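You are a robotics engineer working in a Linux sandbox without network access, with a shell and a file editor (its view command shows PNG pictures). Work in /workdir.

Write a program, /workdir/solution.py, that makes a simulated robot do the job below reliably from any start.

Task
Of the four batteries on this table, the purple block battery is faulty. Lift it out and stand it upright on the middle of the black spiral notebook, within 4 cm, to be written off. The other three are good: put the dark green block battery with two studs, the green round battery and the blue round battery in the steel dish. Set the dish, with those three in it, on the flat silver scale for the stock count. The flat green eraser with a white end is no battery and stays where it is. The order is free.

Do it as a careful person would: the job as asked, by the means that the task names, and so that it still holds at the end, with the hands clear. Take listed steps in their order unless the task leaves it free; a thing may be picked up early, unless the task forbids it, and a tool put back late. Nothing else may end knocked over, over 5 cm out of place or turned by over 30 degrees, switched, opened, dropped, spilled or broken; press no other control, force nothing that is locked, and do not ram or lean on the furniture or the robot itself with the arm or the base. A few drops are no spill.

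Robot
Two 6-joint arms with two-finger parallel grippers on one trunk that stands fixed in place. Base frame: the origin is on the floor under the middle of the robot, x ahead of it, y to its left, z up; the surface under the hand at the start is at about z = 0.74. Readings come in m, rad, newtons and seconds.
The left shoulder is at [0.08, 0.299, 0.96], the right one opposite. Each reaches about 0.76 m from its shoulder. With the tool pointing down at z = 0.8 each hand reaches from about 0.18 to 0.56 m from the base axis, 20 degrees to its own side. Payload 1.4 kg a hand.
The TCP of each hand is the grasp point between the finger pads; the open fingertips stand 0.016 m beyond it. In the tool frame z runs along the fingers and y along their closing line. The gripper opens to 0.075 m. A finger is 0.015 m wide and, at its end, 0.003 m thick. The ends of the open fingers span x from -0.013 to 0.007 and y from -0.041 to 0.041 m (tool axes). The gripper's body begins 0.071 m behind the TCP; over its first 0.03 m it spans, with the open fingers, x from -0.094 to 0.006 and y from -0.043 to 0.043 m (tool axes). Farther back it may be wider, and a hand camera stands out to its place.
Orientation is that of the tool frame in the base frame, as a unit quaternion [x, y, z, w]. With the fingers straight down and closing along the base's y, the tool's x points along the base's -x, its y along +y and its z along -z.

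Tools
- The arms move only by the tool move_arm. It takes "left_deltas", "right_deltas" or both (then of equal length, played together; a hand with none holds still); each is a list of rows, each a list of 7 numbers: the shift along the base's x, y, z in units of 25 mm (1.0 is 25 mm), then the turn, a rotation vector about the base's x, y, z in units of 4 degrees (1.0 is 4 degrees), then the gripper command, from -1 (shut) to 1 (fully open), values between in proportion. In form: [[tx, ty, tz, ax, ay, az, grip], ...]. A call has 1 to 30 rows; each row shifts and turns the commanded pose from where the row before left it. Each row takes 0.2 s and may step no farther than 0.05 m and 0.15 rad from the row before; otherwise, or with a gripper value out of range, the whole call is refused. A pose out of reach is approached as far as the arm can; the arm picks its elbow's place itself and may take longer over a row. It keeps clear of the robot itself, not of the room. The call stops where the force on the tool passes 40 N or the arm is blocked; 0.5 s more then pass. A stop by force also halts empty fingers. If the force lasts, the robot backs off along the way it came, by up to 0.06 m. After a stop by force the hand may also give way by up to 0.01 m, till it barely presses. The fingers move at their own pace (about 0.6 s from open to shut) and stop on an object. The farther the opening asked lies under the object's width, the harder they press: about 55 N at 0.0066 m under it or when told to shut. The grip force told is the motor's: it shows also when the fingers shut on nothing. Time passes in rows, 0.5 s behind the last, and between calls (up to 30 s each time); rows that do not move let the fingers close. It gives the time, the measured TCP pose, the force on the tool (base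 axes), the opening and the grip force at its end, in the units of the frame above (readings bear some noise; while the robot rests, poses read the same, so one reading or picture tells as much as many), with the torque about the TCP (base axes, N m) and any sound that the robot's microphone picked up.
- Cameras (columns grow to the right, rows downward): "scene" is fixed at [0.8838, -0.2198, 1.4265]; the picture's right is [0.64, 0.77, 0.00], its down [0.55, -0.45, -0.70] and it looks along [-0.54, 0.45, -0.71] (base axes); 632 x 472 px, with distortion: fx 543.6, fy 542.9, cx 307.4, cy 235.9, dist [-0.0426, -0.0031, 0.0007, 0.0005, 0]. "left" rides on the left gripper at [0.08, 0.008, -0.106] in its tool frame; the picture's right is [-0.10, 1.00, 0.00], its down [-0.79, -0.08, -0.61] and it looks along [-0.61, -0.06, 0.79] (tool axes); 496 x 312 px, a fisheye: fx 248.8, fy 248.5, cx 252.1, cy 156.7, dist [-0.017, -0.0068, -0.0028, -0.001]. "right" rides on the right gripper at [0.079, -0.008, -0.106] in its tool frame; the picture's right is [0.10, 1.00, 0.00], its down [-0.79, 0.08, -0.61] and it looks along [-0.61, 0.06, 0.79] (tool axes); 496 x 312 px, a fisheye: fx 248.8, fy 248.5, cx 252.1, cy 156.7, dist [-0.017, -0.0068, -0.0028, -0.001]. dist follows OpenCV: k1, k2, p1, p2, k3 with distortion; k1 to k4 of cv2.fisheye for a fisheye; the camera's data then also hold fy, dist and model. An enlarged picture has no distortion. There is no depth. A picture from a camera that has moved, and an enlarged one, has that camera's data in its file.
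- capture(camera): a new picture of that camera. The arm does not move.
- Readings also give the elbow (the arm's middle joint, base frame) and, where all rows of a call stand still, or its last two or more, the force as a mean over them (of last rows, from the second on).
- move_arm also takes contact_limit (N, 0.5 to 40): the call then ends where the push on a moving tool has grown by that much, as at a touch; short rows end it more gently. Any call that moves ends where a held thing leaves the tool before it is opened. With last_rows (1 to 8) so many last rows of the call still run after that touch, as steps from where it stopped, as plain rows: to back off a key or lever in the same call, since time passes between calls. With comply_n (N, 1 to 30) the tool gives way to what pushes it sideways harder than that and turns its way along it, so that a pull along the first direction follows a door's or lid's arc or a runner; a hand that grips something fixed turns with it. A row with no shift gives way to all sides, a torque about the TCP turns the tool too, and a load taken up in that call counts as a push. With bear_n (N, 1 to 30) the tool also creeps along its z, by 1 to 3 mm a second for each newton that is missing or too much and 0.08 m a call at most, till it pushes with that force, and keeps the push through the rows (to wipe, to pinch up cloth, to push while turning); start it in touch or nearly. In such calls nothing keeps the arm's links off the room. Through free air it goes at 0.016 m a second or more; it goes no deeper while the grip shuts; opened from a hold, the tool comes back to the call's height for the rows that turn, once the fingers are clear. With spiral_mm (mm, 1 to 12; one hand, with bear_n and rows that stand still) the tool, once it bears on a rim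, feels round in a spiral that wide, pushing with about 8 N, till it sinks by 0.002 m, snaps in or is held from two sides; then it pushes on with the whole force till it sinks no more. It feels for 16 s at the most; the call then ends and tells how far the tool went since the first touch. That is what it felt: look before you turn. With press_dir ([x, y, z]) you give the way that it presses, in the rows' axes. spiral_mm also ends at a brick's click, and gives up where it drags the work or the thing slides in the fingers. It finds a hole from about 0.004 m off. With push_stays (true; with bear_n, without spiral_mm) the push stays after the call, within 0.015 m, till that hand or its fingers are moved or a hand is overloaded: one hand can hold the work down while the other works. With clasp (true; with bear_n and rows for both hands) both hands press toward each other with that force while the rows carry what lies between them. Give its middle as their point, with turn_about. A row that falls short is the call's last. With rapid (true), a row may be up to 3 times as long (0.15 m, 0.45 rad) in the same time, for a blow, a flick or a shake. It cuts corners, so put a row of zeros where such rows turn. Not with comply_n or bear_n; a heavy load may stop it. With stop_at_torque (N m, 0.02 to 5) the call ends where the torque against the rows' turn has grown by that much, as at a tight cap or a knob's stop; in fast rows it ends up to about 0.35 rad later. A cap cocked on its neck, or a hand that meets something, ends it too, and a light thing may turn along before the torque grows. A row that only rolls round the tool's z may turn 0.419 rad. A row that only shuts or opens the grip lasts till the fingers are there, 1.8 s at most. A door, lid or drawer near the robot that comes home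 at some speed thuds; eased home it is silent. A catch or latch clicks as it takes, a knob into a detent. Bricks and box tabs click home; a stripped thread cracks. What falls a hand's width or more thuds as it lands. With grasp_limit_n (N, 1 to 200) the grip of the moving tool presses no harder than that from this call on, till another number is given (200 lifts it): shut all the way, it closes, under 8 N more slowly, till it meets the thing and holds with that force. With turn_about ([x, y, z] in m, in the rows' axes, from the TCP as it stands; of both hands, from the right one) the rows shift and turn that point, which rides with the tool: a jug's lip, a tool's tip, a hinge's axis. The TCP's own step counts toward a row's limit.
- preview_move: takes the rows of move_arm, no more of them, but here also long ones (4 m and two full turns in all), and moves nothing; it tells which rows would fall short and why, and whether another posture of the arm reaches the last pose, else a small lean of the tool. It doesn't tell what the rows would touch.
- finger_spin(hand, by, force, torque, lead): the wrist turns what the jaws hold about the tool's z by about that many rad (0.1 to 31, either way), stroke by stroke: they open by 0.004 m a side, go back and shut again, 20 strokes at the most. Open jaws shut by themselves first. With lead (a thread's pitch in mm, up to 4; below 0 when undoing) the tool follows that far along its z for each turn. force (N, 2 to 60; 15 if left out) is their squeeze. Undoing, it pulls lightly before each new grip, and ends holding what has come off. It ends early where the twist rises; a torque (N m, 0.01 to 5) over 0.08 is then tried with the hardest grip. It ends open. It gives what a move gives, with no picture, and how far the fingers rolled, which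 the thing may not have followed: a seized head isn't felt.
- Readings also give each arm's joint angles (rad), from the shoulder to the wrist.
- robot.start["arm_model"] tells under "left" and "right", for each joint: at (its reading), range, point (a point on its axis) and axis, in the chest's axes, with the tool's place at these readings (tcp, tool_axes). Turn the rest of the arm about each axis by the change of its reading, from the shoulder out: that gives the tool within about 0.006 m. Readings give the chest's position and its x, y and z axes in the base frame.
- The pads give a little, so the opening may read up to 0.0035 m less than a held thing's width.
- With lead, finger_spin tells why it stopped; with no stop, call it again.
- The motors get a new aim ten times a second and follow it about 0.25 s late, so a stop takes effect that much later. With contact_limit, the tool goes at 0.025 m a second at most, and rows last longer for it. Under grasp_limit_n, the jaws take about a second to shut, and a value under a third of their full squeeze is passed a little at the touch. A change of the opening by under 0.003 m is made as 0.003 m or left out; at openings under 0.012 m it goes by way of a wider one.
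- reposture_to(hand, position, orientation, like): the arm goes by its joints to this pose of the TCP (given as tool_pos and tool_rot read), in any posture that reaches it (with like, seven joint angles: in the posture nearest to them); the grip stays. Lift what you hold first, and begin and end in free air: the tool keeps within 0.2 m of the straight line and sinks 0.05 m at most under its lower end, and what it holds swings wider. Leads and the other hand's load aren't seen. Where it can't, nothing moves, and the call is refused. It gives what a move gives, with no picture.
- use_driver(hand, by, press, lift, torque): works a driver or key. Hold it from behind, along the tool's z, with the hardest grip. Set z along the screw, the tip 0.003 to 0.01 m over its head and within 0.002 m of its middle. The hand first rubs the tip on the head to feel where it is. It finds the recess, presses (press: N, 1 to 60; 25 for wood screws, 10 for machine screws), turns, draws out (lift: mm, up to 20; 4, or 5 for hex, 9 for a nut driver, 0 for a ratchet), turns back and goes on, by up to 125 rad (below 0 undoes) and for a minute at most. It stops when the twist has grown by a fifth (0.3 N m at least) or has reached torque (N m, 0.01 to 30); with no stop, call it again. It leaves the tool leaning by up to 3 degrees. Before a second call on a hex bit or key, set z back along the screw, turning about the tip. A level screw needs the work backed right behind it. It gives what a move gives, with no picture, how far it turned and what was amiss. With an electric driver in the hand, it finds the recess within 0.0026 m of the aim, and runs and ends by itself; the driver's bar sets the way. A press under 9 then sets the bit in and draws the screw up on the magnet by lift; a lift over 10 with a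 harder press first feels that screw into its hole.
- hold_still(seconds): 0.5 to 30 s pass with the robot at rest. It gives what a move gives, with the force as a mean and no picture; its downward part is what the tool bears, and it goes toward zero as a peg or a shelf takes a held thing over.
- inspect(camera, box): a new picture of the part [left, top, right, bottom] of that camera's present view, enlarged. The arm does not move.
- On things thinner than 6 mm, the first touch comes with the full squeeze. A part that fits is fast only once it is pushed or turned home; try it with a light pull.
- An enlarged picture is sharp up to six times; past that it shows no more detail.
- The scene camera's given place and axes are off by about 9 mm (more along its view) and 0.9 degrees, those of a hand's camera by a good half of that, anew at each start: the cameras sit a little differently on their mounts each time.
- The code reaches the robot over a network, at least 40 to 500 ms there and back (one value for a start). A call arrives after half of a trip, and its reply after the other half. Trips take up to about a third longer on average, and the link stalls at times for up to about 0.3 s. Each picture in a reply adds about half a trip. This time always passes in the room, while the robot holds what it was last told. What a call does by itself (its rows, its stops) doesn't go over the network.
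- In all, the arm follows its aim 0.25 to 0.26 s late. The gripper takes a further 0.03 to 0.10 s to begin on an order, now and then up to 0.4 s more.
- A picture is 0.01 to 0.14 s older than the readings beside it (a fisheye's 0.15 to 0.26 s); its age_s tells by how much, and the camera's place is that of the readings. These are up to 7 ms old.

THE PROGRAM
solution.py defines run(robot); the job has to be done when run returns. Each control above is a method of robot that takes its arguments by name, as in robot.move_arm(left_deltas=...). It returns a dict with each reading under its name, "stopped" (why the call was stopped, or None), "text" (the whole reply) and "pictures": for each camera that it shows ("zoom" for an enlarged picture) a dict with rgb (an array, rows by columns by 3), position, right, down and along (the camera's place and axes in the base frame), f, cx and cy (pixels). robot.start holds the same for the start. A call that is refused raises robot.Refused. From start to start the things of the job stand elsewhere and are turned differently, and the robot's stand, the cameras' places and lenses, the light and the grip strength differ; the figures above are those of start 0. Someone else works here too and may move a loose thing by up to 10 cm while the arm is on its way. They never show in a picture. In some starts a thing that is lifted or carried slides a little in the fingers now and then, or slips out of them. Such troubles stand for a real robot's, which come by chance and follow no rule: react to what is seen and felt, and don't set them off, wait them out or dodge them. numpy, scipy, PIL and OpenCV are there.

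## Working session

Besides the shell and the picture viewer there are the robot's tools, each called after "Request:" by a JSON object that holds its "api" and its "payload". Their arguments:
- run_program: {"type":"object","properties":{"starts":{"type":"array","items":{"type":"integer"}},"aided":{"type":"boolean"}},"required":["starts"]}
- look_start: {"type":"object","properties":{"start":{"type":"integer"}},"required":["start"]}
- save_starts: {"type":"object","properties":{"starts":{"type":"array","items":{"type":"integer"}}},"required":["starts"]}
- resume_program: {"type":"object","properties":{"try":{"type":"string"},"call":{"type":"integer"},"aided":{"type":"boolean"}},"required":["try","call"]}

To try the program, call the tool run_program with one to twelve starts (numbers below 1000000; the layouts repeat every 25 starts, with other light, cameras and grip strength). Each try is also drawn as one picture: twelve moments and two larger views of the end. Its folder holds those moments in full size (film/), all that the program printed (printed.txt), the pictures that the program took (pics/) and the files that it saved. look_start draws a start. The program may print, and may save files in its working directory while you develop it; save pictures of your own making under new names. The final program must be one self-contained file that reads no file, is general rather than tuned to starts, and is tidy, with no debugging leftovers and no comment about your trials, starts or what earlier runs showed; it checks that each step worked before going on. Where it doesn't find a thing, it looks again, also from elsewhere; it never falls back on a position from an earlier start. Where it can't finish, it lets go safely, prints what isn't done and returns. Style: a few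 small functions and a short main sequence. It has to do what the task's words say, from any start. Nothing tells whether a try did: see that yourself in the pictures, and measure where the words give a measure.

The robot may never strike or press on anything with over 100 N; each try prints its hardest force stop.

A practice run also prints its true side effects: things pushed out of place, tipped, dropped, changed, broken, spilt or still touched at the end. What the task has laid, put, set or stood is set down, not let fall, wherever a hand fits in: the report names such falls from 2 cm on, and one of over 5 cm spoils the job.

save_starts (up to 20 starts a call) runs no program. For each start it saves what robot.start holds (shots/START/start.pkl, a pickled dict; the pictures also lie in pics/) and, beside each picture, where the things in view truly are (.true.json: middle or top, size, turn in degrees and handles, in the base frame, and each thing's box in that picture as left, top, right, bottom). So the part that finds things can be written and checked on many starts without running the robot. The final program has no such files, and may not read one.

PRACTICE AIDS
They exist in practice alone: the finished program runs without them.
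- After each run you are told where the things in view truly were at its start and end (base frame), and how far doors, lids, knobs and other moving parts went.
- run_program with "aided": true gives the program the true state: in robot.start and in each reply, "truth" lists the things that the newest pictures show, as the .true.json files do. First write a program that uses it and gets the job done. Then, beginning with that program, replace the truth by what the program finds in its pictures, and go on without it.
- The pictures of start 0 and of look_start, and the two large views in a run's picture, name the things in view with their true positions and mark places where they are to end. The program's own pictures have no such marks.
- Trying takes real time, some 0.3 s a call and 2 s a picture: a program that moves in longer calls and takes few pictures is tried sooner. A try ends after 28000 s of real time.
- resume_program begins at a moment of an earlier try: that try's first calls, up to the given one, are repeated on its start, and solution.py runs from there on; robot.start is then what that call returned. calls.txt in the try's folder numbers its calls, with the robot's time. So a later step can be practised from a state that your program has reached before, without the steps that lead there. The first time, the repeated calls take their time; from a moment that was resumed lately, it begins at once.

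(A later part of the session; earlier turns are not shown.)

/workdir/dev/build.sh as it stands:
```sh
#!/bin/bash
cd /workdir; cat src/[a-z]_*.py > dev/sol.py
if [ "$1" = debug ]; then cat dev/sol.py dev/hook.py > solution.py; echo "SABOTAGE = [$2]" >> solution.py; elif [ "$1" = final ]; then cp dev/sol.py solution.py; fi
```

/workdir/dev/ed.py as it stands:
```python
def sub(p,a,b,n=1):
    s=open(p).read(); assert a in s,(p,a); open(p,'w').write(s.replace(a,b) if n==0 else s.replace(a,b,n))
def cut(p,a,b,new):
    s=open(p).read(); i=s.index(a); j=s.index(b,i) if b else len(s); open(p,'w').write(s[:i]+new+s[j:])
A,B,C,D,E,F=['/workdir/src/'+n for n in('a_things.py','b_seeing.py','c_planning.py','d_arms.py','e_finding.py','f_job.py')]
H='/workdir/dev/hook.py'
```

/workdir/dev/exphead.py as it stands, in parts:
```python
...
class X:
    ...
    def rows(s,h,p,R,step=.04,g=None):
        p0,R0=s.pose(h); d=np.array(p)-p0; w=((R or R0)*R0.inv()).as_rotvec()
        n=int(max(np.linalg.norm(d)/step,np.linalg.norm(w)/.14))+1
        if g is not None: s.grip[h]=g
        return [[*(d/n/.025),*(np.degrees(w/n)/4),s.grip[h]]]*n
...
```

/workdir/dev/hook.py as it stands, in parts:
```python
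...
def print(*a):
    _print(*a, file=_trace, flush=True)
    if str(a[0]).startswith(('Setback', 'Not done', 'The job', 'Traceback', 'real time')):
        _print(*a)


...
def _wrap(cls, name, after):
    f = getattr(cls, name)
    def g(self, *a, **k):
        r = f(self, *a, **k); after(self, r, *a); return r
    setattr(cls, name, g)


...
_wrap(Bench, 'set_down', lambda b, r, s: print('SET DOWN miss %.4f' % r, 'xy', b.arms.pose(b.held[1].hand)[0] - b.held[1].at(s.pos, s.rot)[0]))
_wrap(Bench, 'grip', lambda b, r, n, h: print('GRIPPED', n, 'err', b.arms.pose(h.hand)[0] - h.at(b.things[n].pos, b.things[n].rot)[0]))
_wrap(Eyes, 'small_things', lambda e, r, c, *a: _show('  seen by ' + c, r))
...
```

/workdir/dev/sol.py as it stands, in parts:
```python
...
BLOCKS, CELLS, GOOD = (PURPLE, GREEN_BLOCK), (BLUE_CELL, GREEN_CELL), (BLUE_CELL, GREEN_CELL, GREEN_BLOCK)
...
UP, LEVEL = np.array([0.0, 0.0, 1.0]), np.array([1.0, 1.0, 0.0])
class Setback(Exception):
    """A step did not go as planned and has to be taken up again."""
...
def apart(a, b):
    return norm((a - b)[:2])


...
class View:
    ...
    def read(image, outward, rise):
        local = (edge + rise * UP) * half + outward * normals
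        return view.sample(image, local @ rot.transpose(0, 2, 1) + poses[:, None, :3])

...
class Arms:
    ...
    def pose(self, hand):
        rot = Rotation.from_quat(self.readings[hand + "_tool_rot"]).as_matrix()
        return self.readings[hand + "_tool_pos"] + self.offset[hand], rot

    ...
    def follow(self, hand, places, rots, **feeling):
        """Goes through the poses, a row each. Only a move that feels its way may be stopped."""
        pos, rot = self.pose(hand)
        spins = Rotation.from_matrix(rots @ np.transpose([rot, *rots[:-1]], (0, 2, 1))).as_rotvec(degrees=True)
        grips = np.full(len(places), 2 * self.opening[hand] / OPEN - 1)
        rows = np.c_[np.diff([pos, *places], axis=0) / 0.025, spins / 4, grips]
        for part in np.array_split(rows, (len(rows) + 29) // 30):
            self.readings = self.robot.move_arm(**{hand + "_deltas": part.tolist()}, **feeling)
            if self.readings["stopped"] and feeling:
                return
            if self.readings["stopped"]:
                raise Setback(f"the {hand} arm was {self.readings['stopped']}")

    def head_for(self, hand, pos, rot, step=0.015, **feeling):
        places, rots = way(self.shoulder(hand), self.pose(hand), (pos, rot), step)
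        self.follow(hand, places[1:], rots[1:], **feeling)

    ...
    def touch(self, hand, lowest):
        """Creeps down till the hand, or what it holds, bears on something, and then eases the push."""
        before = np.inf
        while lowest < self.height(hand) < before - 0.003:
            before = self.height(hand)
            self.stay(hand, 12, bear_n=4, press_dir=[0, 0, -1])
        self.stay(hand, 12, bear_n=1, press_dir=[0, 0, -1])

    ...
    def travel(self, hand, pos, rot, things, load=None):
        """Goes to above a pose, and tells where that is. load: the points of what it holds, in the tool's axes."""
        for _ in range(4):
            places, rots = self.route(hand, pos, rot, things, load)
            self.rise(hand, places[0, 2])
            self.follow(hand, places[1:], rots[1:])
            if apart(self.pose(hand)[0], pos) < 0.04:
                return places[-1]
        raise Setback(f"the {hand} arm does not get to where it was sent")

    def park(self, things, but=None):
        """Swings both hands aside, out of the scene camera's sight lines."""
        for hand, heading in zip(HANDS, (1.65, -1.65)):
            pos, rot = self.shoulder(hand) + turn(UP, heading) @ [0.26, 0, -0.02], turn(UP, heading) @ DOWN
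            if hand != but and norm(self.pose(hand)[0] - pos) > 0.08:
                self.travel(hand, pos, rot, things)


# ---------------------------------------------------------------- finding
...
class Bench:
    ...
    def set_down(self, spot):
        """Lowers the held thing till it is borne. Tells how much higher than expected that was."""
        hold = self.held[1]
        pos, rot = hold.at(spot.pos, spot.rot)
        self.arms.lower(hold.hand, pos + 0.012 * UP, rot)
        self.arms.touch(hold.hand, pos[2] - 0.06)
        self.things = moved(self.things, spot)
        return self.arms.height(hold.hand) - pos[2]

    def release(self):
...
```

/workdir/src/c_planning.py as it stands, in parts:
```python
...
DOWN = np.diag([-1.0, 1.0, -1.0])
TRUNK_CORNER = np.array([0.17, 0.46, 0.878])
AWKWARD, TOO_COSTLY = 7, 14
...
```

```bash
cd /workdir/runs && grep -n -B8 -A8 "40\|force" 015_start237/trace.txt | grep -i -B10 -A6 "stopped\|passed" | cut -c1-220 | head -60; cat ../dev/t_release.py
```

```text
166-  #75 l n=2 d=[ 0. -0. 25.] g=-1.00 -> t=164.3 [0.3773, -0.0991, 0.7787] F[0.5, -0.7, -3.2] gap 0.0162  
167-  #76 l n=3 d=[ 6.6 -7.4 30. ] g=-1.00 -> t=165.5 [0.3849, -0.1084, 0.809] F[1.5, -1.8, -3.7] gap 0.0162  
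168-  #77 l n=2 d=[-1.   1.9 24.8] g=-1.00 -> t=166.5 [0.3834, -0.1066, 0.8333] F[-0.5, -0.2, -3.4] gap 0.0162  
169-  #78 l n=19 d=[253.7 131.8  19. ] g=-1.00 -> t=170.9 [0.6361, 0.0206, 0.8672] F[-5.0, 1.8, -0.5] gap 0.0162  
170-  #79 l n=1 d=[1.  4.6 0. ] g=-1.00 -> t=171.7 [0.6372, 0.0244, 0.8676] F[-11.0, 4.9, -0.9] gap 0.0162  
171-  #80 capture {'camera': 'left'}
172:AIM dish [0.6486 0.0641 0.761 ] yaw 0 m 0.55 was [0.6477 0.0498 0.761 ] -> green block battery [0.6321 0.0736 0.7765] yaw 152 m 1.00 offset [-0.0178  0.0406  0.    ] held at [0.6244 0.0624 0.8558]
173-  #81 l n=6 d=[  7.7  11.2 -15.3] g=-1.00 -> t=174.0 [0.6466, 0.0374, 0.8537] F[-4.3, 1.3, 0.3] gap 0.0162  
174-  #82 l n=1 d=[-1.7 -1.8  0. ] g=-1.00 -> t=174.8 [0.6451, 0.0366, 0.8473] F[1.2, 0.8, 0.7] gap 0.0162  
175-  #83 l n=6 d=[ -0.2  -1.  -28. ] g=-1.00 12-> t=176.6 [0.6462, 0.035, 0.8276] F[1.4, -0.6, 1.4] gap 0.0162  
176-  #84 l n=6 d=[ -1.3   0.6 -27.3] g=-1.00 12-> t=178.2 [0.6436, 0.0365, 0.8064] F[-4.1, 1.4, 0.4] gap 0.0162 stopped in row 5 (left hand): limit 
177-  #85 l n=2 d=[ 1.3 -0.9 -6.1] g=-1.00 12-> t=179.2 [0.6456, 0.0348, 0.8076] F[-4.5, 1.6, 0.5] gap 0.0162  
178-  #86 l n=2 d=[-0.7  0.8 -7.3] g=-1.00 12-> t=180.7 [0.6456, 0.0355, 0.8031] F[-6.4, 3.1, -0.1] gap 0.0162 stopped in row 2 (left hand): limit 
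179-  #87 l n=12 d=[0. 0. 0.] g=-1.00 B-> t=183.7 [0.6525, 0.0321, 0.7874] F[-2.4, 0.4, 4.5] gap 0.0162  
180-  #88 l n=12 d=[0. 0. 0.] g=-1.00 B-> t=186.7 [0.6588, 0.0296, 0.7871] F[-4.6, 3.1, 5.2] gap 0.0162  
181-  #89 l n=12 d=[0. 0. 0.] g=-1.00 B-> t=189.7 [0.659, 0.0292, 0.7872] F[-8.1, 3.4, 4.3] gap 0.0162  
182-SET DOWN miss -0.0011 xy [ 0.0141 -0.0064 -0.0011]
183-  #90 l n=2 d=[0. 0. 0.] g=0.14 -> t=191.6 [0.6604, 0.0286, 0.7899] F[0.1, 0.2, 0.3] gap 0.0432  OUT OF REACH
184:  #91 l n=2 d=[ 0.  0. 25.] g=0.14 -> t=192.6 [0.6564, 0.03, 0.7783] F[-2.2, 0.2, -0.9] gap 0.0432 stopped in row 2 (left hand): the force on the tool passed its limit at 40 N (the readings are from after the stop); 
185:Setback: the left arm was stopped in row 2 (left hand): the force on the tool passed its limit at 40 N (the readings are from after the stop); the commanded pose is now the measured one
186-  #92 l n=2 d=[ 0.  0. 25.] g=0.14 -> t=193.7 [0.6533, 0.0314, 0.791] F[3.7, -0.5, -2.3] gap 0.0432  
187-  #93 l n=3 d=[ 3.1 -1.4 30. ] g=0.14 -> t=195.1 [0.6558, 0.0297, 0.8191] F[11.1, -4.7, -3.6] gap 0.0432  
188-  #94 l n=3 d=[ 0.6  0.3 31.7] g=0.14 -> t=196.4 [0.6579, 0.0289, 0.8514] F[-8.6, 4.0, -1.4] gap 0.0432  
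189-  #95 l n=19 d=[-223.7  533.9   12.2] g=0.14 -> t=200.8 [0.4378, 0.562, 0.8741] F[5.4, 3.1, -1.9] gap 0.0432  
190-  #96 l n=18 d=[-394.7   -3.7   76.4] g=0.14 -> t=205.2 [0.0419, 0.5601, 0.9541] F[-0.2, 2.3, 1.0] gap 0.0432  
191-  #97 capture {'camera': 'scene'}
--
214-PLAN dish right pos [ 0.6207 -0.019   0.7728] z [ 0.61  0.01 -0.79] y [0.3  0.92 0.24] gap 0.035 -> [ 0.5525 -0.292   0.7908] z [ 0.61  0.01 -0.79] y [0.3  0.92 0.24] scale cost 5.2 0.7s
215-  #103 r n=17 d=[361.4  20.8 -79.6] g=1.00 -> t=228.4 [0.3979, -0.5353, 0.8663] F[-4.9, 3.9, 0.5] gap 0.0749  
216-  #104 r n=16 d=[177.7 477.   -8.9] g=1.00 -> t=232.2 [0.5779, -0.0606, 0.8594] F[-0.4, -0.2, 2.2] gap 0.0749  
217-  #105 capture {'camera': 'right'}
218:  #106 inspect {'camera': 'right', 'box': [301, 19, 402, 120]}
219-  seen by right
220-      green block battery [0.6463 0.0727 0.7765] yaw -16 m 0.87
221-LINE UP dish [0.6478 0.0497 0.761 ] yaw 0 m 0.72 offset [-0.016   0.0205  0.    ] mount [-0.0036 -0.0044  0.004 ]
222-PLAN dish right pos [ 0.6207 -0.019   0.7728] z [ 0.61  0.01 -0.79] y [0.3  0.92 0.24] gap 0.035 -> [ 0.5525 -0.292   0.7908] z [ 0.61  0.01 -0.79] y [0.3  0.92 0.24] scale cost 7.7 0.3s
223-  #107 r n=5 d=[58.8 21.1  0. ] g=-0.07 -> t=234.9 [0.6383, -0.037, 0.8648] F[-5.0, -2.4, 0.6] gap 0.0350  
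224-  #108 r n=6 d=[ -1.6  -2.5 -28. ] g=-0.07 12-> t=236.2 [0.634, -0.0387, 0.8397] F[3.1, 1.5, 0.3] gap 0.0350 stopped in row 4 (right hand): limit 
225-  #109 r n=6 d=[  2.7  -0.8 -25.7] g=-0.07 12-> t=237.7 [0.636, -0.0385, 0.832] F[4.3, 1.4, 0.3] gap 0.0350 stopped in row 4 (right hand): limit 
226-  #110 r n=4 d=[  0.7  -1.  -18. ] g=-0.07 12-> t=238.9 [0.634, -0.0392, 0.8194] F[3.1, 1.7, 0.8] gap 0.0350 stopped in row 3 (right hand): limit 
--
229-  #113 inspect {'camera': 'right', 'box': [293, 18, 425, 151]}
230-  seen by right
231-      green block battery [0.6475 0.0528 0.7765] yaw -15 m 0.86
232-LINE UP dish [0.6478 0.0497 0.761 ] yaw 0 m 0.72 offset [-0.0136  0.0216  0.    ] mount [-0.0036 -0.0044  0.004 ]
233-  #114 r n=1 d=[-0.4 -2.   0. ] g=-0.07 -> t=241.6 [0.6308, -0.0427, 0.8066] F[-2.2, -0.4, -1.4] gap 0.0350  
234-  #115 r n=1 d=[3.5 2.1 1.4] g=-0.07 -> t=242.4 [0.6388, -0.0382, 0.8192] F[10.3, 5.2, -1.2] gap 0.0350  
235-  #116 r n=1 d=[-4.5 -2.4  0. ] g=-0.07 -> t=243.2 [0.6332, -0.0411, 0.8181] F[-3.6, -1.2, -1.0] gap 0.0350  
236-  #117 r n=6 d=[  1.1   0.5 -28. ] g=-0.07 12-> t=245.0 [0.6364, -0.0391, 0.8021] F[0.6, 0.3, 1.6] gap 0.0350  
237:  #118 r n=6 d=[ -2.1  -1.5 -28. ] g=-0.07 12-> t=246.2 [0.633, -0.0406, 0.7899] F[2.7, 0.7, -1.3] gap 0.0350 stopped in row 3 (right hand): limit 
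238-  #119 r n=4 d=[  1.3  -0.  -17.1] g=-0.07 12-> t=247.9 [0.6334, -0.0421, 0.7812] F[-4.4, -1.5, -1.5] gap 0.0350 stopped in row 4 (right hand): limit 
239:  #120 r n=2 d=[ 0.9  1.5 -8.4] g=-0.07 12-> t=248.9 [0.6347, -0.0402, 0.7825] F[-11.5, -6.1, 0.7] gap 0.0350 stopped in row 2 (right hand): limit 
240-  #121 r n=2 d=[-0.4 -0.4 -9.7] g=-0.07 12-> t=249.9 [0.635, -0.0411, 0.7802] F[-2.9, -1.7, 0.7] gap 0.0350 stopped in row 2 (right hand): limit 
241-  #122 r n=2 d=[ 0. -0. 25.] g=-0.07 -> t=251.0 [0.6315, -0.0418, 0.7908] F[1.3, 0.2, -2.7] gap 0.0350  
242-  #123 r n=2 d=[ 3.5  0.7 23.2] g=-0.07 -> t=252.0 [0.6363, -0.0399, 0.8182] F[-1.1, -0.8, -2.3] gap 0.0350  
243-  #124 r n=1 d=[-2.  -0.7  0. ] g=-0.07 -> t=252.8 [0.6352, -0.0415, 0.8205] F[4.6, 3.0, -1.4] gap 0.0350  
244:  #125 r n=2 d=[-0.9  0.9 -6.5] g=-0.07 12-> t=253.8 [0.6346, -0.0404, 0.8183] F[5.5, 3.0, 0.1] gap 0.0350 stopped in row 2 (right hand): limit 
245:  #126 r n=1 d=[-0.3 -0.2 -4.3] g=-0.07 12-> t=255.2 [0.6358, -0.0402, 0.8156] F[-2.1, -1.1, 0.3] gap 0.0350 stopped in row 1 (right hand): limit 
246-  #127 capture {'camera': 'right'}
247-  #128 inspect {'camera': 'right', 'box': [295, 15, 427, 147]}
import pickle,glob,sys,numpy as np
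rows=[]
for run in sorted(sum([glob.glob(f'runs/{p}*/log.pkl') for p in sys.argv[1:]],[])):
    L=pickle.load(open(run,'rb'))
    M=[(i+1,'left' if 'left_deltas' in k else 'right',k,r) for i,(n,k,r,_) in enumerate(L) if n=='move_arm']
    for j,(i,h,k,r) in enumerate(M[:-4]):
        if k.get('bear_n')==1:
            g0=k[h+'_deltas'][0][6]
            p=[np.array(m[3][h+'_tool_pos']) for m in M[j-2:j+5]]
            kind='grip' if g0>-1 else 'dish' if r[h+'_finger_gap']<0.008 else 'cell' if r[h+'_finger_gap']<0.0145 else 'block'
            from scipy.spatial.transform import Rotation as R
            lean=np.degrees(np.arccos(-R.from_quat(r[h+'_tool_rot']).as_matrix()[2,2]))
            rows.append((kind,run[5:17],i,lean,[(q[2]-p[2][2])*1000 for q in p[3:]],np.linalg.norm((p[3]-p[2])[:2])*1000,np.linalg.norm((p[4]-p[2])[:2])*1000,r[h+'_force'][2],'OOR'*('out of reach' in M[j+1][3]['text'])))
for kind in ('grip','cell','block','dish'):
    a=[r for r in rows if r[0]==kind]; z=np.array([r[4] for r in a])
    print(kind,len(a))
    for q in (0,10,50,90,100): print('   pct',q,'dz',np.percentile(z,q,axis=0).round(1),'xy',np.percentile([r[5:7] for r in a],q,axis=0).round(1),'Fz',np.percentile([r[7] for r in a],q).round(1))
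    for r in a:
        if r[8]: print('     ',r[1],r[2],'lean %.0f'%r[3],np.round(r[4],1),r[7])
```

```bash
cd /workdir && python3 dev/t_release.py 014 015; grep -h "^PLAN" runs/01[0-5]*/trace.txt | grep "round.*gap 0.07" | wc -l; grep -l "GRIPPED" runs/*/trace.txt | xargs grep -A1 "g=-1.00.*gap 0.04[5-9]" | grep GRIPPED | head; sed -i 's/0.46, 0.878\]/0.46, 0.87]/' src/c_planning.py; cd dev; bash build.sh; (python3 t_plan.py 0 25 > /tmp/p0.txt &  OX=0.02 python3 t_plan.py 0 25 > /tmp/p1.txt; wait); grep -E "FAIL|RELAY|w50" /tmp/p0.txt /tmp/p1.txt | cut -c6-260
```

```text
grip 62
   pct 0 dz [-1.3 -0.4 -0.1 -0.2] xy [0.1 0.1] Fz 0.8
   pct 10 dz [-0.9  1.4 24.  50.1] xy [0.6 1.9] Fz 3.2
   pct 50 dz [-0.2 10.6 39.5 60.3] xy [2.6 6.4] Fz 5.3
   pct 90 dz [ 0.3 17.3 47.7 79.6] xy [6.6 8.8] Fz 6.2
   pct 100 dz [ 13.5  43.5  64.8 142.9] xy [12.3 10.1] Fz 6.9
      015_start227 129 lean 24 [ 0.  -0.1 -0.1 -0.2] 2.3
cell 51
   pct 0 dz [-2.6  0.4 15.  61.7] xy [0.1 1.3] Fz 2.4
   pct 10 dz [-0.5  0.8 18.7 73.9] xy [0.4 2.4] Fz 4.2
   pct 50 dz [ 0.3  1.6 27.4 78.4] xy [1.  4.8] Fz 5.0
   pct 90 dz [ 1.5  5.9 34.6 85.6] xy [2.9 8.9] Fz 5.5
   pct 100 dz [ 2.1 12.4 40.4 94.8] xy [ 3.3 10.4] Fz 6.5
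block 50
   pct 0 dz [-15.2 -13.4   3.8  31.9] xy [0.  2.7] Fz 3.4
   pct 10 dz [-11.9 -10.   17.3  57.4] xy [0.2 5.9] Fz 3.9
   pct 50 dz [-3.5  2.3 32.1 62.2] xy [1.1 8.8] Fz 4.8
   pct 90 dz [ 1.  11.1 40.5 66.7] xy [ 4.1 13.7] Fz 5.3
   pct 100 dz [ 2.7 14.5 43.7 90. ] xy [10.3 19.4] Fz 6.0
      014_start214 172 lean 39 [ 0.8 -6.7 25.6 53.3] 4.7
      014_start219 76 lean 38 [ -0.4 -10.   17.9  61.8] 3.8
      015_start237 89 lean 49 [ 2.7 -8.9  3.8 31.9] 4.3
dish 25
   pct 0 dz [-4.1  0.9 24.1 49. ] xy [0.5 1.3] Fz 0.5
   pct 10 dz [-0.2 11.5 44.2 55.2] xy [1.5 2.8] Fz 0.9
   pct 50 dz [  1.3  14.8  48.4 101.7] xy [5.5 4.4] Fz 1.5
   pct 90 dz [  2.   18.5  50.2 149. ] xy [7.3 6.2] Fz 2.3
   pct 100 dz [  2.6  20.2  51.9 153.1] xy [10.1  9.2] Fz 4.2
      015_start238 201 lean 16 [-1.000e-01  2.020e+01  5.190e+01  1.429e+02] 1.0
48
runs/014_start204/trace.txt-GRIPPED blue round battery err [-0.0052 -0.     -0.001 ]
runs/014_start219/trace.txt-GRIPPED blue round battery err [0.0024 0.0004 0.0024]
p0.txt: 4 |pb l 12° w17+32 rm35/117 c0.2 |gr r 24° w14+32 rm47/18 c1.7 |br r RELAY 15° w14+22 rm11/53 c4.7 |br r 24° w14+32 rm101/17 c2.7 |gb r 24° w17+32 rm11/4 c7.5 |d r 14° w3+30 rm11/398 c1.4 14s
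p0.txt: 6 |pb l 0° w17+32 rm28/167 c0.1 |br r RELAY 15° w14+32 rm20/14 c4.7 |br l 24° w14+32 rm37/17 c2.7 |gr l 24° w14+32 rm64/16 c3.3 |gb l 35° w17+32 rm125/4 c6.9 |d r 14° w3+40 rm12/382 c1.5 4s
p0.txt:19 |pb l 0° w17+32 rm16/258 c0.3 |gr r 24° w14+32 rm42/18 c3.0 |br l RELAY 0° w14+32 rm9/27 c5.0 |br r 24° w14+32 rm29/17 c3.0 |gb l 35° w26+32 rm21/8 c6.3 |d r 18° w3+30 rm12/553 c1.6 4s
p0.txt:24 |pb l 0° w17+32 rm59/182 c0.1 |gb r 35° w17+32 rm30/36 c2.9 |gr l RELAY 15° w14+32 rm72/112 c7.5 |gr r 24° w14+32 rm98/5 c5.5 |br r RELAY 12° w14+32 rm78/89 c8.2 |br r 24° w14+32 rm100/5 c6.2 |d r 18° w3+30 rm7/415 c2.5 22s
p1.txt: 6 |pb l 0° w17+32 rm28/167 c0.1 |gr l 24° w14+32 rm64/17 c1.6 |br r RELAY 15° w14+32 rm20/32 c3.8 |br l 24° w14+32 rm36/19 c1.8 |gb l RELAY 15° w17+32 rm130/28 c7.1 |gb l 24° w17+32 rm64/4 c5.1 |d r 18° w3+40 rm12/501 c1.2 11s
p1.txt:11 |pb r 15° w17+32 rm39/183 c2.0 |gr r 12° w14+32 rm42/18 c0.5 |gb r 15° w26+32 rm30/13 c2.1 |br r 0° w50+25 rm20/16 c6.3 |d r 14° w3+40 rm12/319 c0.9 4s
p1.txt:12 |pb l 0° w17+32 rm39/134 c0.0 |gb l 45° w17+32 rm44/31 c6.1 |gr l 35° w50+25 rm68/7 c11.4 |d r 18° w3+40 rm14/375 c3.2 |br r 12° w14+32 rm47/4 c5.0 24s
p1.txt:15 |pb l 12° w17+32 rm24/137 c0.9 |gr r 12° w14+32 rm56/19 c0.8 |gb r 15° w17+32 rm33/13 c2.7 |br l RELAY 15° w14+32 rm72/66 c8.6 |br l 15° w14+32 rm37/4 c6.6 |d r 14° w3+40 rm12/435 c0.9 6s
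p1.txt:16 |pb l 12° w26+32 rm19/110 c0.9 |br r 12° w14+13 rm7/19 c4.5 |gb r 15° w26+32 rm26/16 c2.1 |gr r RELAY 15° w14+32 rm25/34 c8.0 |gr r 0° w14+32 rm41/2 c6.0 |d r 14° w3+40 rm26/255 c0.2 4s
p1.txt:17 |pb l 12° w17+32 rm27/192 c0.2 |gr r 24° w14+32 rm30/18 c1.5 |gb r 15° w17+32 rm76/16 c3.5 |br r RELAY 15° w14+32 rm35/5 c9.3 |br r 35° w14+32 rm76/10 c7.3 |d r 14° w3+40 rm15/483 c0.6 13s
p1.txt:19 |pb l 15° w17+32 rm13/194 c1.1 |gr l 15° w14+32 rm34/3 c4.8 |gb r 24° w17+32 rm21/14 c3.5 |br r RELAY 30° w14+32 rm18/1 c11.2 |br l 35° w14+32 rm70/7 c9.2 |d r 14° w3+40 rm21/524 c0.3 12s
p1.txt:24 |pb l 0° w17+32 rm59/155 c0.0 |br r 15° w14+32 rm12/5 c4.5 |gb r 24° w17+32 rm30/17 c3.4 |gr l RELAY 15° w14+32 rm105/33 c8.3 |gr r 24° w14+32 rm80/3 c6.3 |d r 14° w3+40 rm11/437 c0.9 6s
```

```bash
cd /workdir/dev && python3 - <<'EOF'
from ed import *
cut(D,"        for part in np.array_split(rows","    def head_for(",'''        for part in np.array_split(range(len(rows)), (len(rows) + 29) // 30):
            self.readings = self.robot.move_arm(**{hand + "_deltas": rows[part].tolist()}, **feeling)
            if self.readings["stopped"] and not feeling:
                raise Setback(f"the {hand} arm was {self.readings['stopped']}")
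            if self.readings["stopped"] or apart(self.pose(hand)[0], places[part[-1]]) > 0.04:
                return

''')
sub(D,'''            self.follow(hand, places[1:], rots[1:])
            if apart(self.pose(hand)[0], pos) < 0.04:
''','''            places[0] = (self.pose(hand)[0] + places[1]) / 2  # straight up may be out of reach
            self.follow(hand, places, rots)
            if apart(self.pose(hand)[0], pos) < 0.04 and (self.pose(hand)[1] * rot).sum() > 2.9:
''')
sub(D,'''            if hand != but and norm(self.pose(hand)[0] - pos) > 0.08:
                self.travel(hand, pos, rot, things)
''','''            if hand != but and norm(self.pose(hand)[0] - pos) > 0.08:
                with suppress(Setback):
                    self.travel(hand, pos, rot, things)
''')
sub(F,'''        self.arms.touch(hold.hand, pos[2] - 0.06)
''','''        self.arms.touch(hold.hand, pos[2] - 0.06)
        if spot.name in BLOCKS:  # takes the spring out of the soft joints, which would drive the opened fingers down
            self.arms.head_for(hold.hand, self.arms.pose(hold.hand)[0] + 0.01 * UP, rot)
''')
s=open(B).read().rstrip('\n')+'\n\n\n'; open(B,'w').write(s)
s=open(D).read().rstrip('\n')+'\n\n\n'; open(D,'w').write(s)
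s=open(E).read().rstrip('\n')+'\n\n\n'; open(E,'w').write(s)
s=open(C).read().rstrip('\n')+'\n\n\n'; open(C,'w').write(s)
s=open(A).read().rstrip('\n')+'\n\n\n'; open(A,'w').write(s)
sub(H,"_wrap(Bench, 'grip',","_wrap(Bench, 'reach_down', lambda b, r, n, h: print('REACHED', n, '%.4f' % r, 'z', b.things[n].pos[2].round(4)))\n_wrap(Bench, 'grip',")
EOF
bash build.sh debug ""; awk 'length>120' sol.py; python3 -m pyflakes sol.py 2>/dev/null; python3 -c "import sol"; grep -n -B3 '^# ------' sol.py | grep -c '^[0-9]*-$'
```

```text
12
```

Request:
{"api": "run_program", "payload": {"starts": [252,262,270,256,267,274,269,254,266,265,261,258]}}

```text
start 252: the program ran to its end; ended at 405 s after 261 calls; force stops 0; side effects: none; picture: runs/016_start252/film.png
truly, at the start (base frame, m): purple nine volt battery middle [0.371, -0.044, 0.764], turned 93.0 degrees; notebook middle [0.443, 0.302, 0.746], turned 125.0 degrees; green nine volt battery middle [0.365, -0.103, 0.764], turned -16.0 degrees; steel parts dish middle [0.514, -0.058, 0.761], turned 68.0 degrees; aa battery middle [0.366, 0.007, 0.747], turned -137.0 degrees; aa battery middle [0.277, -0.121, 0.747], turned -79.0 degrees; bench scale pan top [0.518, -0.26, 0.758], turned -90.0 degrees; eraser middle [0.32, -0.28, 0.746], turned -90.0 degrees; bench scale tare button middle [0.414, -0.315, 0.759], slid to -0.0 (shut 0.0, open 0.002); bench scale middle [0.5, -0.26, 0.749], turned -90.0 degrees
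truly, at the end (base frame, m): purple nine volt battery middle [0.437, 0.307, 0.777], turned 172.0 degrees; notebook middle [0.443, 0.302, 0.746], turned 125.0 degrees; green nine volt battery middle [0.521, -0.271, 0.796], turned 0.0 degrees; steel parts dish middle [0.51, -0.27, 0.779], turned 67.0 degrees; aa battery middle [0.522, -0.303, 0.779], turned -175.0 degrees; aa battery middle [0.515, -0.25, 0.779], turned -159.0 degrees; bench scale pan top [0.518, -0.26, 0.758], turned -90.0 degrees; eraser middle [0.32, -0.28, 0.746], turned -90.0 degrees
truly, parts that move: bench scale tare button slides from 0 (shut) to 2 (open) mm: -0 at the start, -0 to -0 on the way, -0 at the end; far swivel chair seat turns from 0 (shut) to 360 (open) degrees: 0 at the start, 0 to 0 on the way, 0 at the end
Setback: the purple block battery is 3 cm from where it was expected
Setback: the blue round battery is 4 cm from where it was expected
The job is done.
real time 484 s, cpu 47 s

start 262: the program ran to its end; ended at 464 s after 250 calls; force stops 0; side effects: none; picture: runs/016_start262/film.png
truly, at the start (base frame, m): purple nine volt battery middle [0.368, 0.071, 0.764], turned 126.0 degrees; notebook middle [0.46, 0.262, 0.746], turned 64.0 degrees; green nine volt battery middle [0.384, -0.099, 0.764], turned -74.0 degrees; steel parts dish middle [0.659, 0.029, 0.761], turned -26.0 degrees; aa battery middle [0.445, 0.058, 0.747], turned -90.0 degrees; aa battery middle [0.326, -0.173, 0.747], turned -164.0 degrees; bench scale pan top [0.598, -0.246, 0.758], turned -90.0 degrees; eraser middle [0.4, -0.266, 0.746], turned -90.0 degrees; bench scale tare button middle [0.494, -0.301, 0.759], slid to -0.0 (shut 0.0, open 0.002);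 bench scale middle [0.58, -0.246, 0.749], turned -90.0 degrees
truly, at the end (base frame, m): purple nine volt battery middle [0.46, 0.268, 0.777], turned 89.0 degrees; notebook middle [0.46, 0.262, 0.746], turned 64.0 degrees; green nine volt battery middle [0.602, -0.233, 0.796], turned -21.0 degrees; steel parts dish middle [0.604, -0.242, 0.779], turned -26.0 degrees; aa battery middle [0.613, -0.281, 0.779], turned -180.0 degrees; aa battery middle [0.56, -0.239, 0.779], turned 75.0 degrees; bench scale pan top [0.598, -0.246, 0.758], turned -90.0 degrees
truly, parts that move: bench scale tare button slides from 0 (shut) to 2 (open) mm: -0 at the start, -0 to -0 on the way, -0 at the end; far swivel chair seat turns from 0 (shut) to 360 (open) degrees: 0 at the start, 0 to 0 on the way, 0 at the end
Setback: the purple block battery is 4 cm from where it was expected
The job is done.
real time 500 s, cpu 99 s

start 270: the program ran to its end; ended at 376 s after 236 calls; force stops 0; side effects: none; picture: runs/016_start270/film.png
truly, at the start (base frame, m): purple nine volt battery middle [0.318, 0.116, 0.764], turned 20.0 degrees; notebook middle [0.465, 0.266, 0.746], turned 91.0 degrees; green nine volt battery middle [0.309, -0.065, 0.764], turned 138.0 degrees; steel parts dish middle [0.528, 0.03, 0.761], turned 45.0 degrees; aa battery middle [0.292, 0.047, 0.747], turned 82.0 degrees; aa battery middle [0.345, -0.118, 0.747], turned -24.0 degrees; bench scale pan top [0.548, -0.183, 0.758], turned -90.0 degrees; eraser middle [0.35, -0.203, 0.746], turned -90.0 degrees; bench scale tare button middle [0.444, -0.238, 0.759], slid to -0.0 (shut 0.0, open 0.002); bench scale middle [0.53, -0.183, 0.749], turned -90.0 degrees
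truly, at the end (base frame, m): purple nine volt battery middle [0.458, 0.268, 0.777], turned -88.0 degrees; notebook middle [0.465, 0.266, 0.746], turned 91.0 degrees; green nine volt battery middle [0.552, -0.193, 0.796], turned 113.0 degrees; steel parts dish middle [0.539, -0.185, 0.779], turned 10.0 degrees; aa battery middle [0.532, -0.19, 0.779], turned 108.0 degrees; aa battery middle [0.561, -0.148, 0.779], turned -44.0 degrees; bench scale pan top [0.548, -0.183, 0.758], turned -90.0 degrees
truly, parts that move: bench scale tare button slides from 0 (shut) to 2 (open) mm: -0 at the start, -0 to -0 on the way, -0 at the end
Setback: the purple block battery is 3 cm from where it was expected
The job is done.
real time 387 s, cpu 43 s

start 256: the program ran to its end; ended at 531 s after 258 calls; force stops 0; side effects: none; picture: runs/016_start256/film.png
truly, at the start (base frame, m): purple nine volt battery middle [0.428, 0.082, 0.764], turned 165.0 degrees; notebook middle [0.446, 0.323, 0.746], turned 66.0 degrees; green nine volt battery middle [0.253, 0.038, 0.764], turned -126.0 degrees; steel parts dish middle [0.581, 0.059, 0.761], turned 123.0 degrees; aa battery middle [0.388, 0.154, 0.747], turned 145.0 degrees; aa battery middle [0.248, -0.095, 0.747], turned 159.0 degrees; bench scale pan top [0.498, -0.156, 0.758], turned -90.0 degrees; eraser middle [0.3, -0.176, 0.746], turned -90.0 degrees; bench scale tare button middle [0.394, -0.211, 0.759], slid to -0.0 (shut 0.0, open 0.002); bench scale middle [0.48, -0.156, 0.749], turned -90.0 degrees
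truly, at the end (base frame, m): purple nine volt battery middle [0.452, 0.328, 0.777], turned -88.0 degrees; notebook middle [0.446, 0.323, 0.746], turned 66.0 degrees; green nine volt battery middle [0.521, -0.151, 0.796], turned -16.0 degrees; steel parts dish middle [0.502, -0.15, 0.779], turned 96.0 degrees; aa battery middle [0.493, -0.149, 0.779], turned 98.0 degrees; aa battery middle [0.499, -0.108, 0.779], turned -17.0 degrees; bench scale pan top [0.498, -0.156, 0.758], turned -90.0 degrees
truly, parts that move: bench scale tare button slides from 0 (shut) to 2 (open) mm: -0 at the start, -0 to -0 on the way, -0 at the end; far swivel chair seat turns from 0 (shut) to 360 (open) degrees: 0 at the start, 0 to 0 on the way, 0 at the end
The job is done.
real time 477 s, cpu 46 s

start 267: the program ran to its end; ended at 494 s after 323 calls; force stops 0; side effects: none; picture: runs/016_start267/film.png
truly, at the start (base frame, m): purple nine volt battery middle [0.362, -0.076, 0.764], turned 1.0 degrees; notebook middle [0.428, 0.223, 0.746], turned -43.0 degrees; green nine volt battery middle [0.256, -0.124, 0.764], turned -155.0 degrees; steel parts dish middle [0.578, -0.09, 0.761], turned -156.0 degrees; aa battery middle [0.357, 0.002, 0.747], turned -131.0 degrees; aa battery middle [0.223, -0.227, 0.747], turned -32.0 degrees; bench scale pan top [0.498, -0.289, 0.758], turned -90.0 degrees; eraser middle [0.3, -0.309, 0.746], turned -90.0 degrees; bench scale tare button middle [0.394, -0.344, 0.759], slid to -0.0 (shut 0.0, open 0.002); bench scale middle [0.48, -0.289, 0.749], turned -90.0 degrees
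truly, at the end (base frame, m): purple nine volt battery middle [0.425, 0.223, 0.777], turned -17.0 degrees; notebook middle [0.428, 0.223, 0.746], turned -43.0 degrees; green nine volt battery middle [0.526, -0.314, 0.796], turned 94.0 degrees; steel parts dish middle [0.492, -0.297, 0.779], turned 172.0 degrees; aa battery middle [0.501, -0.292, 0.779], turned -155.0 degrees; aa battery middle [0.506, -0.339, 0.779], turned -172.0 degrees; bench scale pan top [0.498, -0.289, 0.758], turned -90.0 degrees; eraser middle [0.3, -0.309, 0.746], turned -90.0 degrees; bench scale tare button middle [0.394, -0.344, 0.759], slid to -0.0 (shut 0.0, open 0.002)
truly, parts that move: bench scale tare button slides from 0 (shut) to 2 (open) mm: -0 at the start, -0 to -0 on the way, -0 at the end; far swivel chair seat turns from 0 (shut) to 360 (open) degrees: 0 at the start, 0 to 0 on the way, 0 at the end
Setback: the purple block battery is 3 cm from where it was expected
Setback: the blue round battery is 3 cm from where it was expected
The job is done.
real time 498 s, cpu 64 s

start 274: the program ran to its end; ended at 557 s after 313 calls; force stops 0; side effects: none; picture: runs/016_start274/film.png
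truly, at the start (base frame, m): purple nine volt battery middle [0.403, 0.002, 0.764], turned 58.0 degrees; notebook middle [0.498, 0.275, 0.746], turned 89.0 degrees; green nine volt battery middle [0.383, -0.2, 0.764], turned -5.0 degrees; steel parts dish middle [0.569, -0.037, 0.761], turned 9.0 degrees; aa battery middle [0.278, -0.032, 0.747], turned -9.0 degrees; aa battery middle [0.297, -0.16, 0.747], turned 145.0 degrees; bench scale pan top [0.548, -0.29, 0.758], turned -90.0 degrees; eraser middle [0.35, -0.31, 0.746], turned -90.0 degrees; bench scale tare button middle [0.444, -0.345, 0.759], slid to -0.0 (shut 0.0, open 0.002); bench scale middle [0.53, -0.29, 0.749], turned -90.0 degrees
truly, at the end (base frame, m): purple nine volt battery middle [0.502, 0.275, 0.777], turned -88.0 degrees; notebook middle [0.498, 0.275, 0.746], turned 89.0 degrees; green nine volt battery middle [0.572, -0.304, 0.796], turned -2.0 degrees; steel parts dish middle [0.554, -0.295, 0.779], turned -3.0 degrees; aa battery middle [0.523, -0.329, 0.779], turned -28.0 degrees; aa battery middle [0.558, -0.287, 0.779], turned -137.0 degrees; bench scale pan top [0.548, -0.29, 0.758], turned -90.0 degrees; eraser middle [0.35, -0.31, 0.746], turned -90.0 degrees
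truly, parts that move: bench scale tare button slides from 0 (shut) to 2 (open) mm: -0 at the start, -0 to -0 on the way, -0 at the end
Setback: the purple block battery is 3 cm from where it was expected
The job is done.
real time 545 s, cpu 70 s

start 269: the program ran to its end; ended at 396 s after 252 calls; force stops 0; side effects: none; picture: runs/016_start269/film.png
truly, at the start (base frame, m): purple nine volt battery middle [0.269, 0.004, 0.764], turned 131.0 degrees; notebook middle [0.352, 0.318, 0.746], turned 133.0 degrees; green nine volt battery middle [0.287, -0.1, 0.764], turned 135.0 degrees; steel parts dish middle [0.553, -0.01, 0.761], turned -110.0 degrees; aa battery middle [0.255, 0.064, 0.747], turned -59.0 degrees; aa battery middle [0.23, -0.104, 0.747], turned 111.0 degrees; bench scale pan top [0.461, -0.21, 0.758], turned -90.0 degrees; eraser middle [0.263, -0.23, 0.746], turned -90.0 degrees; bench scale tare button middle [0.357, -0.265, 0.759], slid to -0.0 (shut 0.0, open 0.002); bench scale middle [0.443, -0.21, 0.749], turned -90.0 degrees
truly, at the end (base frame, m): purple nine volt battery middle [0.352, 0.314, 0.777], turned -103.0 degrees; notebook middle [0.352, 0.318, 0.746], turned 133.0 degrees; green nine volt battery middle [0.47, -0.208, 0.78], turned 161.0 degrees; steel parts dish middle [0.456, -0.207, 0.779], turned -130.0 degrees; aa battery middle [0.501, -0.206, 0.779], turned -106.0 degrees; aa battery middle [0.459, -0.175, 0.779], turned 62.0 degrees; bench scale pan top [0.461, -0.21, 0.758], turned -90.0 degrees
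truly, parts that move: bench scale tare button slides from 0 (shut) to 2 (open) mm: -0 at the start, -0 to -0 on the way, -0 at the end; far swivel chair seat turns from 0 (shut) to 360 (open) degrees: 0 at the start, 0 to 0 on the way, 0 at the end
Setback: the right arm was stopped in row 6 (right hand): the held thing left the tool; the commanded pose is now the measured one
The job is done.
real time 397 s, cpu 35 s

start 254: the program ran to its end; ended at 567 s after 396 calls; force stops 0; side effects: none; picture: runs/016_start254/film.png
truly, at the start (base frame, m): purple nine volt battery middle [0.376, -0.001, 0.764], turned 118.0 degrees; notebook middle [0.514, 0.121, 0.746], turned -170.0 degrees; green nine volt battery middle [0.31, -0.32, 0.764], turned 48.0 degrees; steel parts dish middle [0.595, -0.121, 0.761], turned 105.0 degrees; aa battery middle [0.407, -0.051, 0.747], turned -164.0 degrees; aa battery middle [0.3, -0.267, 0.747], turned 175.0 degrees; bench scale pan top [0.548, -0.334, 0.758], turned -90.0 degrees; eraser middle [0.35, -0.354, 0.746], turned -90.0 degrees; bench scale tare button middle [0.444, -0.389, 0.759], slid to -0.0 (shut 0.0, open 0.002); bench scale middle [0.53, -0.334, 0.749], turned -90.0 degrees
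truly, at the end (base frame, m): purple nine volt battery middle [0.442, 0.141, 0.777], turned 151.0 degrees; notebook middle [0.447, 0.135, 0.746], turned -168.0 degrees; green nine volt battery middle [0.56, -0.358, 0.796], turned -14.0 degrees; steel parts dish middle [0.558, -0.359, 0.779], turned 72.0 degrees; aa battery middle [0.556, -0.329, 0.779], turned -170.0 degrees; aa battery middle [0.535, -0.401, 0.779], turned 159.0 degrees; bench scale pan top [0.548, -0.334, 0.758], turned -90.0 degrees; eraser middle [0.35, -0.354, 0.746], turned -90.0 degrees
truly, parts that move: bench scale tare button slides from 0 (shut) to 2 (open) mm: -0 at the start, -0 to -0 on the way, -0 at the end
Setback: the purple block battery is 5 cm from where it was expected
Setback: the blue round battery is 4 cm from where it was expected
Setback: from close by there is no safe way to take the blue round battery
Setback: the right hand's camera does not show the blue round battery
Setback: from close by there is no safe way to take the blue round battery
Setback: the fingers did not close on the blue round battery
Setback: the dish is 4 cm from where it was expected
Setback: from close by there is no safe way to take the blue round battery
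The job is done.
real time 611 s, cpu 93 s

start 266: the program ran to its end; ended at 385 s after 224 calls; force stops 0; side effects: none; picture: runs/016_start266/film.png
truly, at the start (base frame, m): purple nine volt battery middle [0.269, -0.078, 0.764], turned -7.0 degrees; notebook middle [0.389, 0.17, 0.746], turned 147.0 degrees; green nine volt battery middle [0.238, -0.17, 0.764], turned 58.0 degrees; steel parts dish middle [0.401, -0.066, 0.761], turned -75.0 degrees; aa battery middle [0.224, 0.037, 0.747], turned -37.0 degrees; aa battery middle [0.258, -0.239, 0.747], turned 107.0 degrees; bench scale pan top [0.415, -0.26, 0.758], turned -90.0 degrees; bench scale tare button middle [0.311, -0.315, 0.759], slid to -0.0 (shut 0.0, open 0.002); bench scale middle [0.397, -0.26, 0.749], turned -90.0 degrees; eraser middle [0.217, -0.28, 0.746], turned -90.0 degrees
truly, at the end (base frame, m): purple nine volt battery middle [0.377, 0.171, 0.777], turned -14.0 degrees; notebook middle [0.389, 0.17, 0.746], turned 147.0 degrees; green nine volt battery middle [0.428, -0.258, 0.796], turned -28.0 degrees; steel parts dish middle [0.414, -0.26, 0.779], turned -129.0 degrees; aa battery middle [0.434, -0.226, 0.779], turned 157.0 degrees; aa battery middle [0.409, -0.279, 0.779], turned 147.0 degrees; bench scale pan top [0.415, -0.26, 0.758], turned -90.0 degrees; eraser middle [0.217, -0.28, 0.746], turned -90.0 degrees; bench scale tare button middle [0.311, -0.315, 0.759], slid to -0.0 (shut 0.0, open 0.002)
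truly, parts that move: bench scale tare button slides from 0 (shut) to 2 (open) mm: -0 at the start, -0 to -0 on the way, -0 at the end
The job is done.
real time 369 s, cpu 30 s

start 265: the program ran to its end; ended at 402 s after 237 calls; force stops 0; side effects: none; picture: runs/016_start265/film.png
truly, at the start (base frame, m): purple nine volt battery middle [0.283, -0.022, 0.764], turned 60.0 degrees; notebook middle [0.372, 0.21, 0.746], turned 87.0 degrees; green nine volt battery middle [0.254, -0.148, 0.764], turned 147.0 degrees; steel parts dish middle [0.5, -0.02, 0.761], turned 93.0 degrees; aa battery middle [0.283, 0.047, 0.747], turned -115.0 degrees; aa battery middle [0.23, -0.088, 0.747], turned 14.0 degrees; bench scale pan top [0.498, -0.254, 0.758], turned -90.0 degrees; eraser middle [0.3, -0.274, 0.746], turned -90.0 degrees; bench scale tare button middle [0.394, -0.309, 0.759], slid to -0.0 (shut 0.0, open 0.002); bench scale middle [0.48, -0.254, 0.749], turned -90.0 degrees
truly, at the end (base frame, m): purple nine volt battery middle [0.359, 0.205, 0.777], turned -138.0 degrees; notebook middle [0.372, 0.21, 0.746], turned 87.0 degrees; green nine volt battery middle [0.512, -0.272, 0.796], turned -67.0 degrees; steel parts dish middle [0.496, -0.255, 0.779], turned 60.0 degrees; aa battery middle [0.525, -0.221, 0.779], turned -40.0 degrees; aa battery middle [0.486, -0.272, 0.779], turned 107.0 degrees; bench scale pan top [0.498, -0.254, 0.758], turned -90.0 degrees; eraser middle [0.3, -0.274, 0.746], turned -90.0 degrees; bench scale tare button middle [0.394, -0.309, 0.759], slid to -0.0 (shut 0.0, open 0.002)
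truly, parts that move: bench scale tare button slides from 0 (shut) to 2 (open) mm: -0 at the start, -0 to -0 on the way, -0 at the end
Setback: the purple block battery is 4 cm from where it was expected
The job is done.
real time 402 s, cpu 39 s

start 261: the program ran to its end; ended at 410 s after 223 calls; force stops 0; side effects: none; picture: runs/016_start261/film.png
truly, at the start (base frame, m): purple nine volt battery middle [0.239, -0.132, 0.764], turned 154.0 degrees; notebook middle [0.449, 0.103, 0.746], turned -145.0 degrees; green nine volt battery middle [0.236, -0.322, 0.764], turned -72.0 degrees; steel parts dish middle [0.445, -0.203, 0.761], turned -177.0 degrees; aa battery middle [0.34, -0.084, 0.747], turned -134.0 degrees; aa battery middle [0.288, -0.259, 0.747], turned 164.0 degrees; bench scale pan top [0.498, -0.387, 0.758], turned -90.0 degrees; eraser middle [0.3, -0.407, 0.746], turned -90.0 degrees; bench scale tare button middle [0.394, -0.442, 0.759], slid to -0.0 (shut 0.0, open 0.002); bench scale middle [0.48, -0.387, 0.749], turned -90.0 degrees
truly, at the end (base frame, m): purple nine volt battery middle [0.45, 0.1, 0.777], turned -18.0 degrees; notebook middle [0.449, 0.103, 0.746], turned -145.0 degrees; green nine volt battery middle [0.491, -0.373, 0.796], turned -26.0 degrees; steel parts dish middle [0.504, -0.388, 0.779], turned -144.0 degrees; aa battery middle [0.536, -0.393, 0.779], turned -92.0 degrees; aa battery middle [0.501, -0.395, 0.779], turned 154.0 degrees; bench scale pan top [0.498, -0.387, 0.758], turned -90.0 degrees; eraser middle [0.3, -0.407, 0.746], turned -90.0 degrees; bench scale tare button middle [0.394, -0.442, 0.759], slid to -0.0 (shut 0.0, open 0.002)
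truly, parts that move: bench scale tare button slides from 0 (shut) to 2 (open) mm: -0 at the start, -0 to -0 on the way, -0 at the end
The job is done.
real time 384 s, cpu 31 s

start 258: the program ran to its end; ended at 384 s after 228 calls; force stops 0; side effects: none; picture: runs/016_start258/film.png
truly, at the start (base frame, m): purple nine volt battery middle [0.255, 0.246, 0.764], turned -12.0 degrees; notebook middle [0.388, 0.46, 0.746], turned -135.0 degrees; green nine volt battery middle [0.222, 0.09, 0.764], turned -179.0 degrees; steel parts dish middle [0.548, 0.128, 0.761], turned -91.0 degrees; aa battery middle [0.411, 0.231, 0.747], turned 166.0 degrees; aa battery middle [0.244, -0.058, 0.747], turned 179.0 degrees; bench scale pan top [0.498, -0.07, 0.758], turned -90.0 degrees; eraser middle [0.3, -0.09, 0.746], turned -90.0 degrees; bench scale tare button middle [0.394, -0.125, 0.759], slid to -0.0 (shut 0.0, open 0.002); bench scale middle [0.48, -0.07, 0.749], turned -90.0 degrees
truly, at the end (base frame, m): purple nine volt battery middle [0.394, 0.455, 0.777], turned 119.0 degrees; notebook middle [0.388, 0.46, 0.746], turned -135.0 degrees; green nine volt battery middle [0.498, -0.089, 0.796], turned 29.0 degrees; steel parts dish middle [0.492, -0.076, 0.779], turned -113.0 degrees; aa battery middle [0.54, -0.065, 0.779], turned 108.0 degrees; aa battery middle [0.477, -0.076, 0.779], turned -129.0 degrees; bench scale pan top [0.498, -0.07, 0.758], turned -90.0 degrees
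truly, parts that move: bench scale tare button slides from 0 (shut) to 2 (open) mm: -0 at the start, -0 to -0 on the way, -0 at the end; far swivel chair seat turns from 0 (shut) to 360 (open) degrees: 0 at the start, 0 to 0 on the way, 0 at the end
Setback: the purple block battery is 3 cm from where it was expected
The job is done.
real time 384 s, cpu 37 s
```

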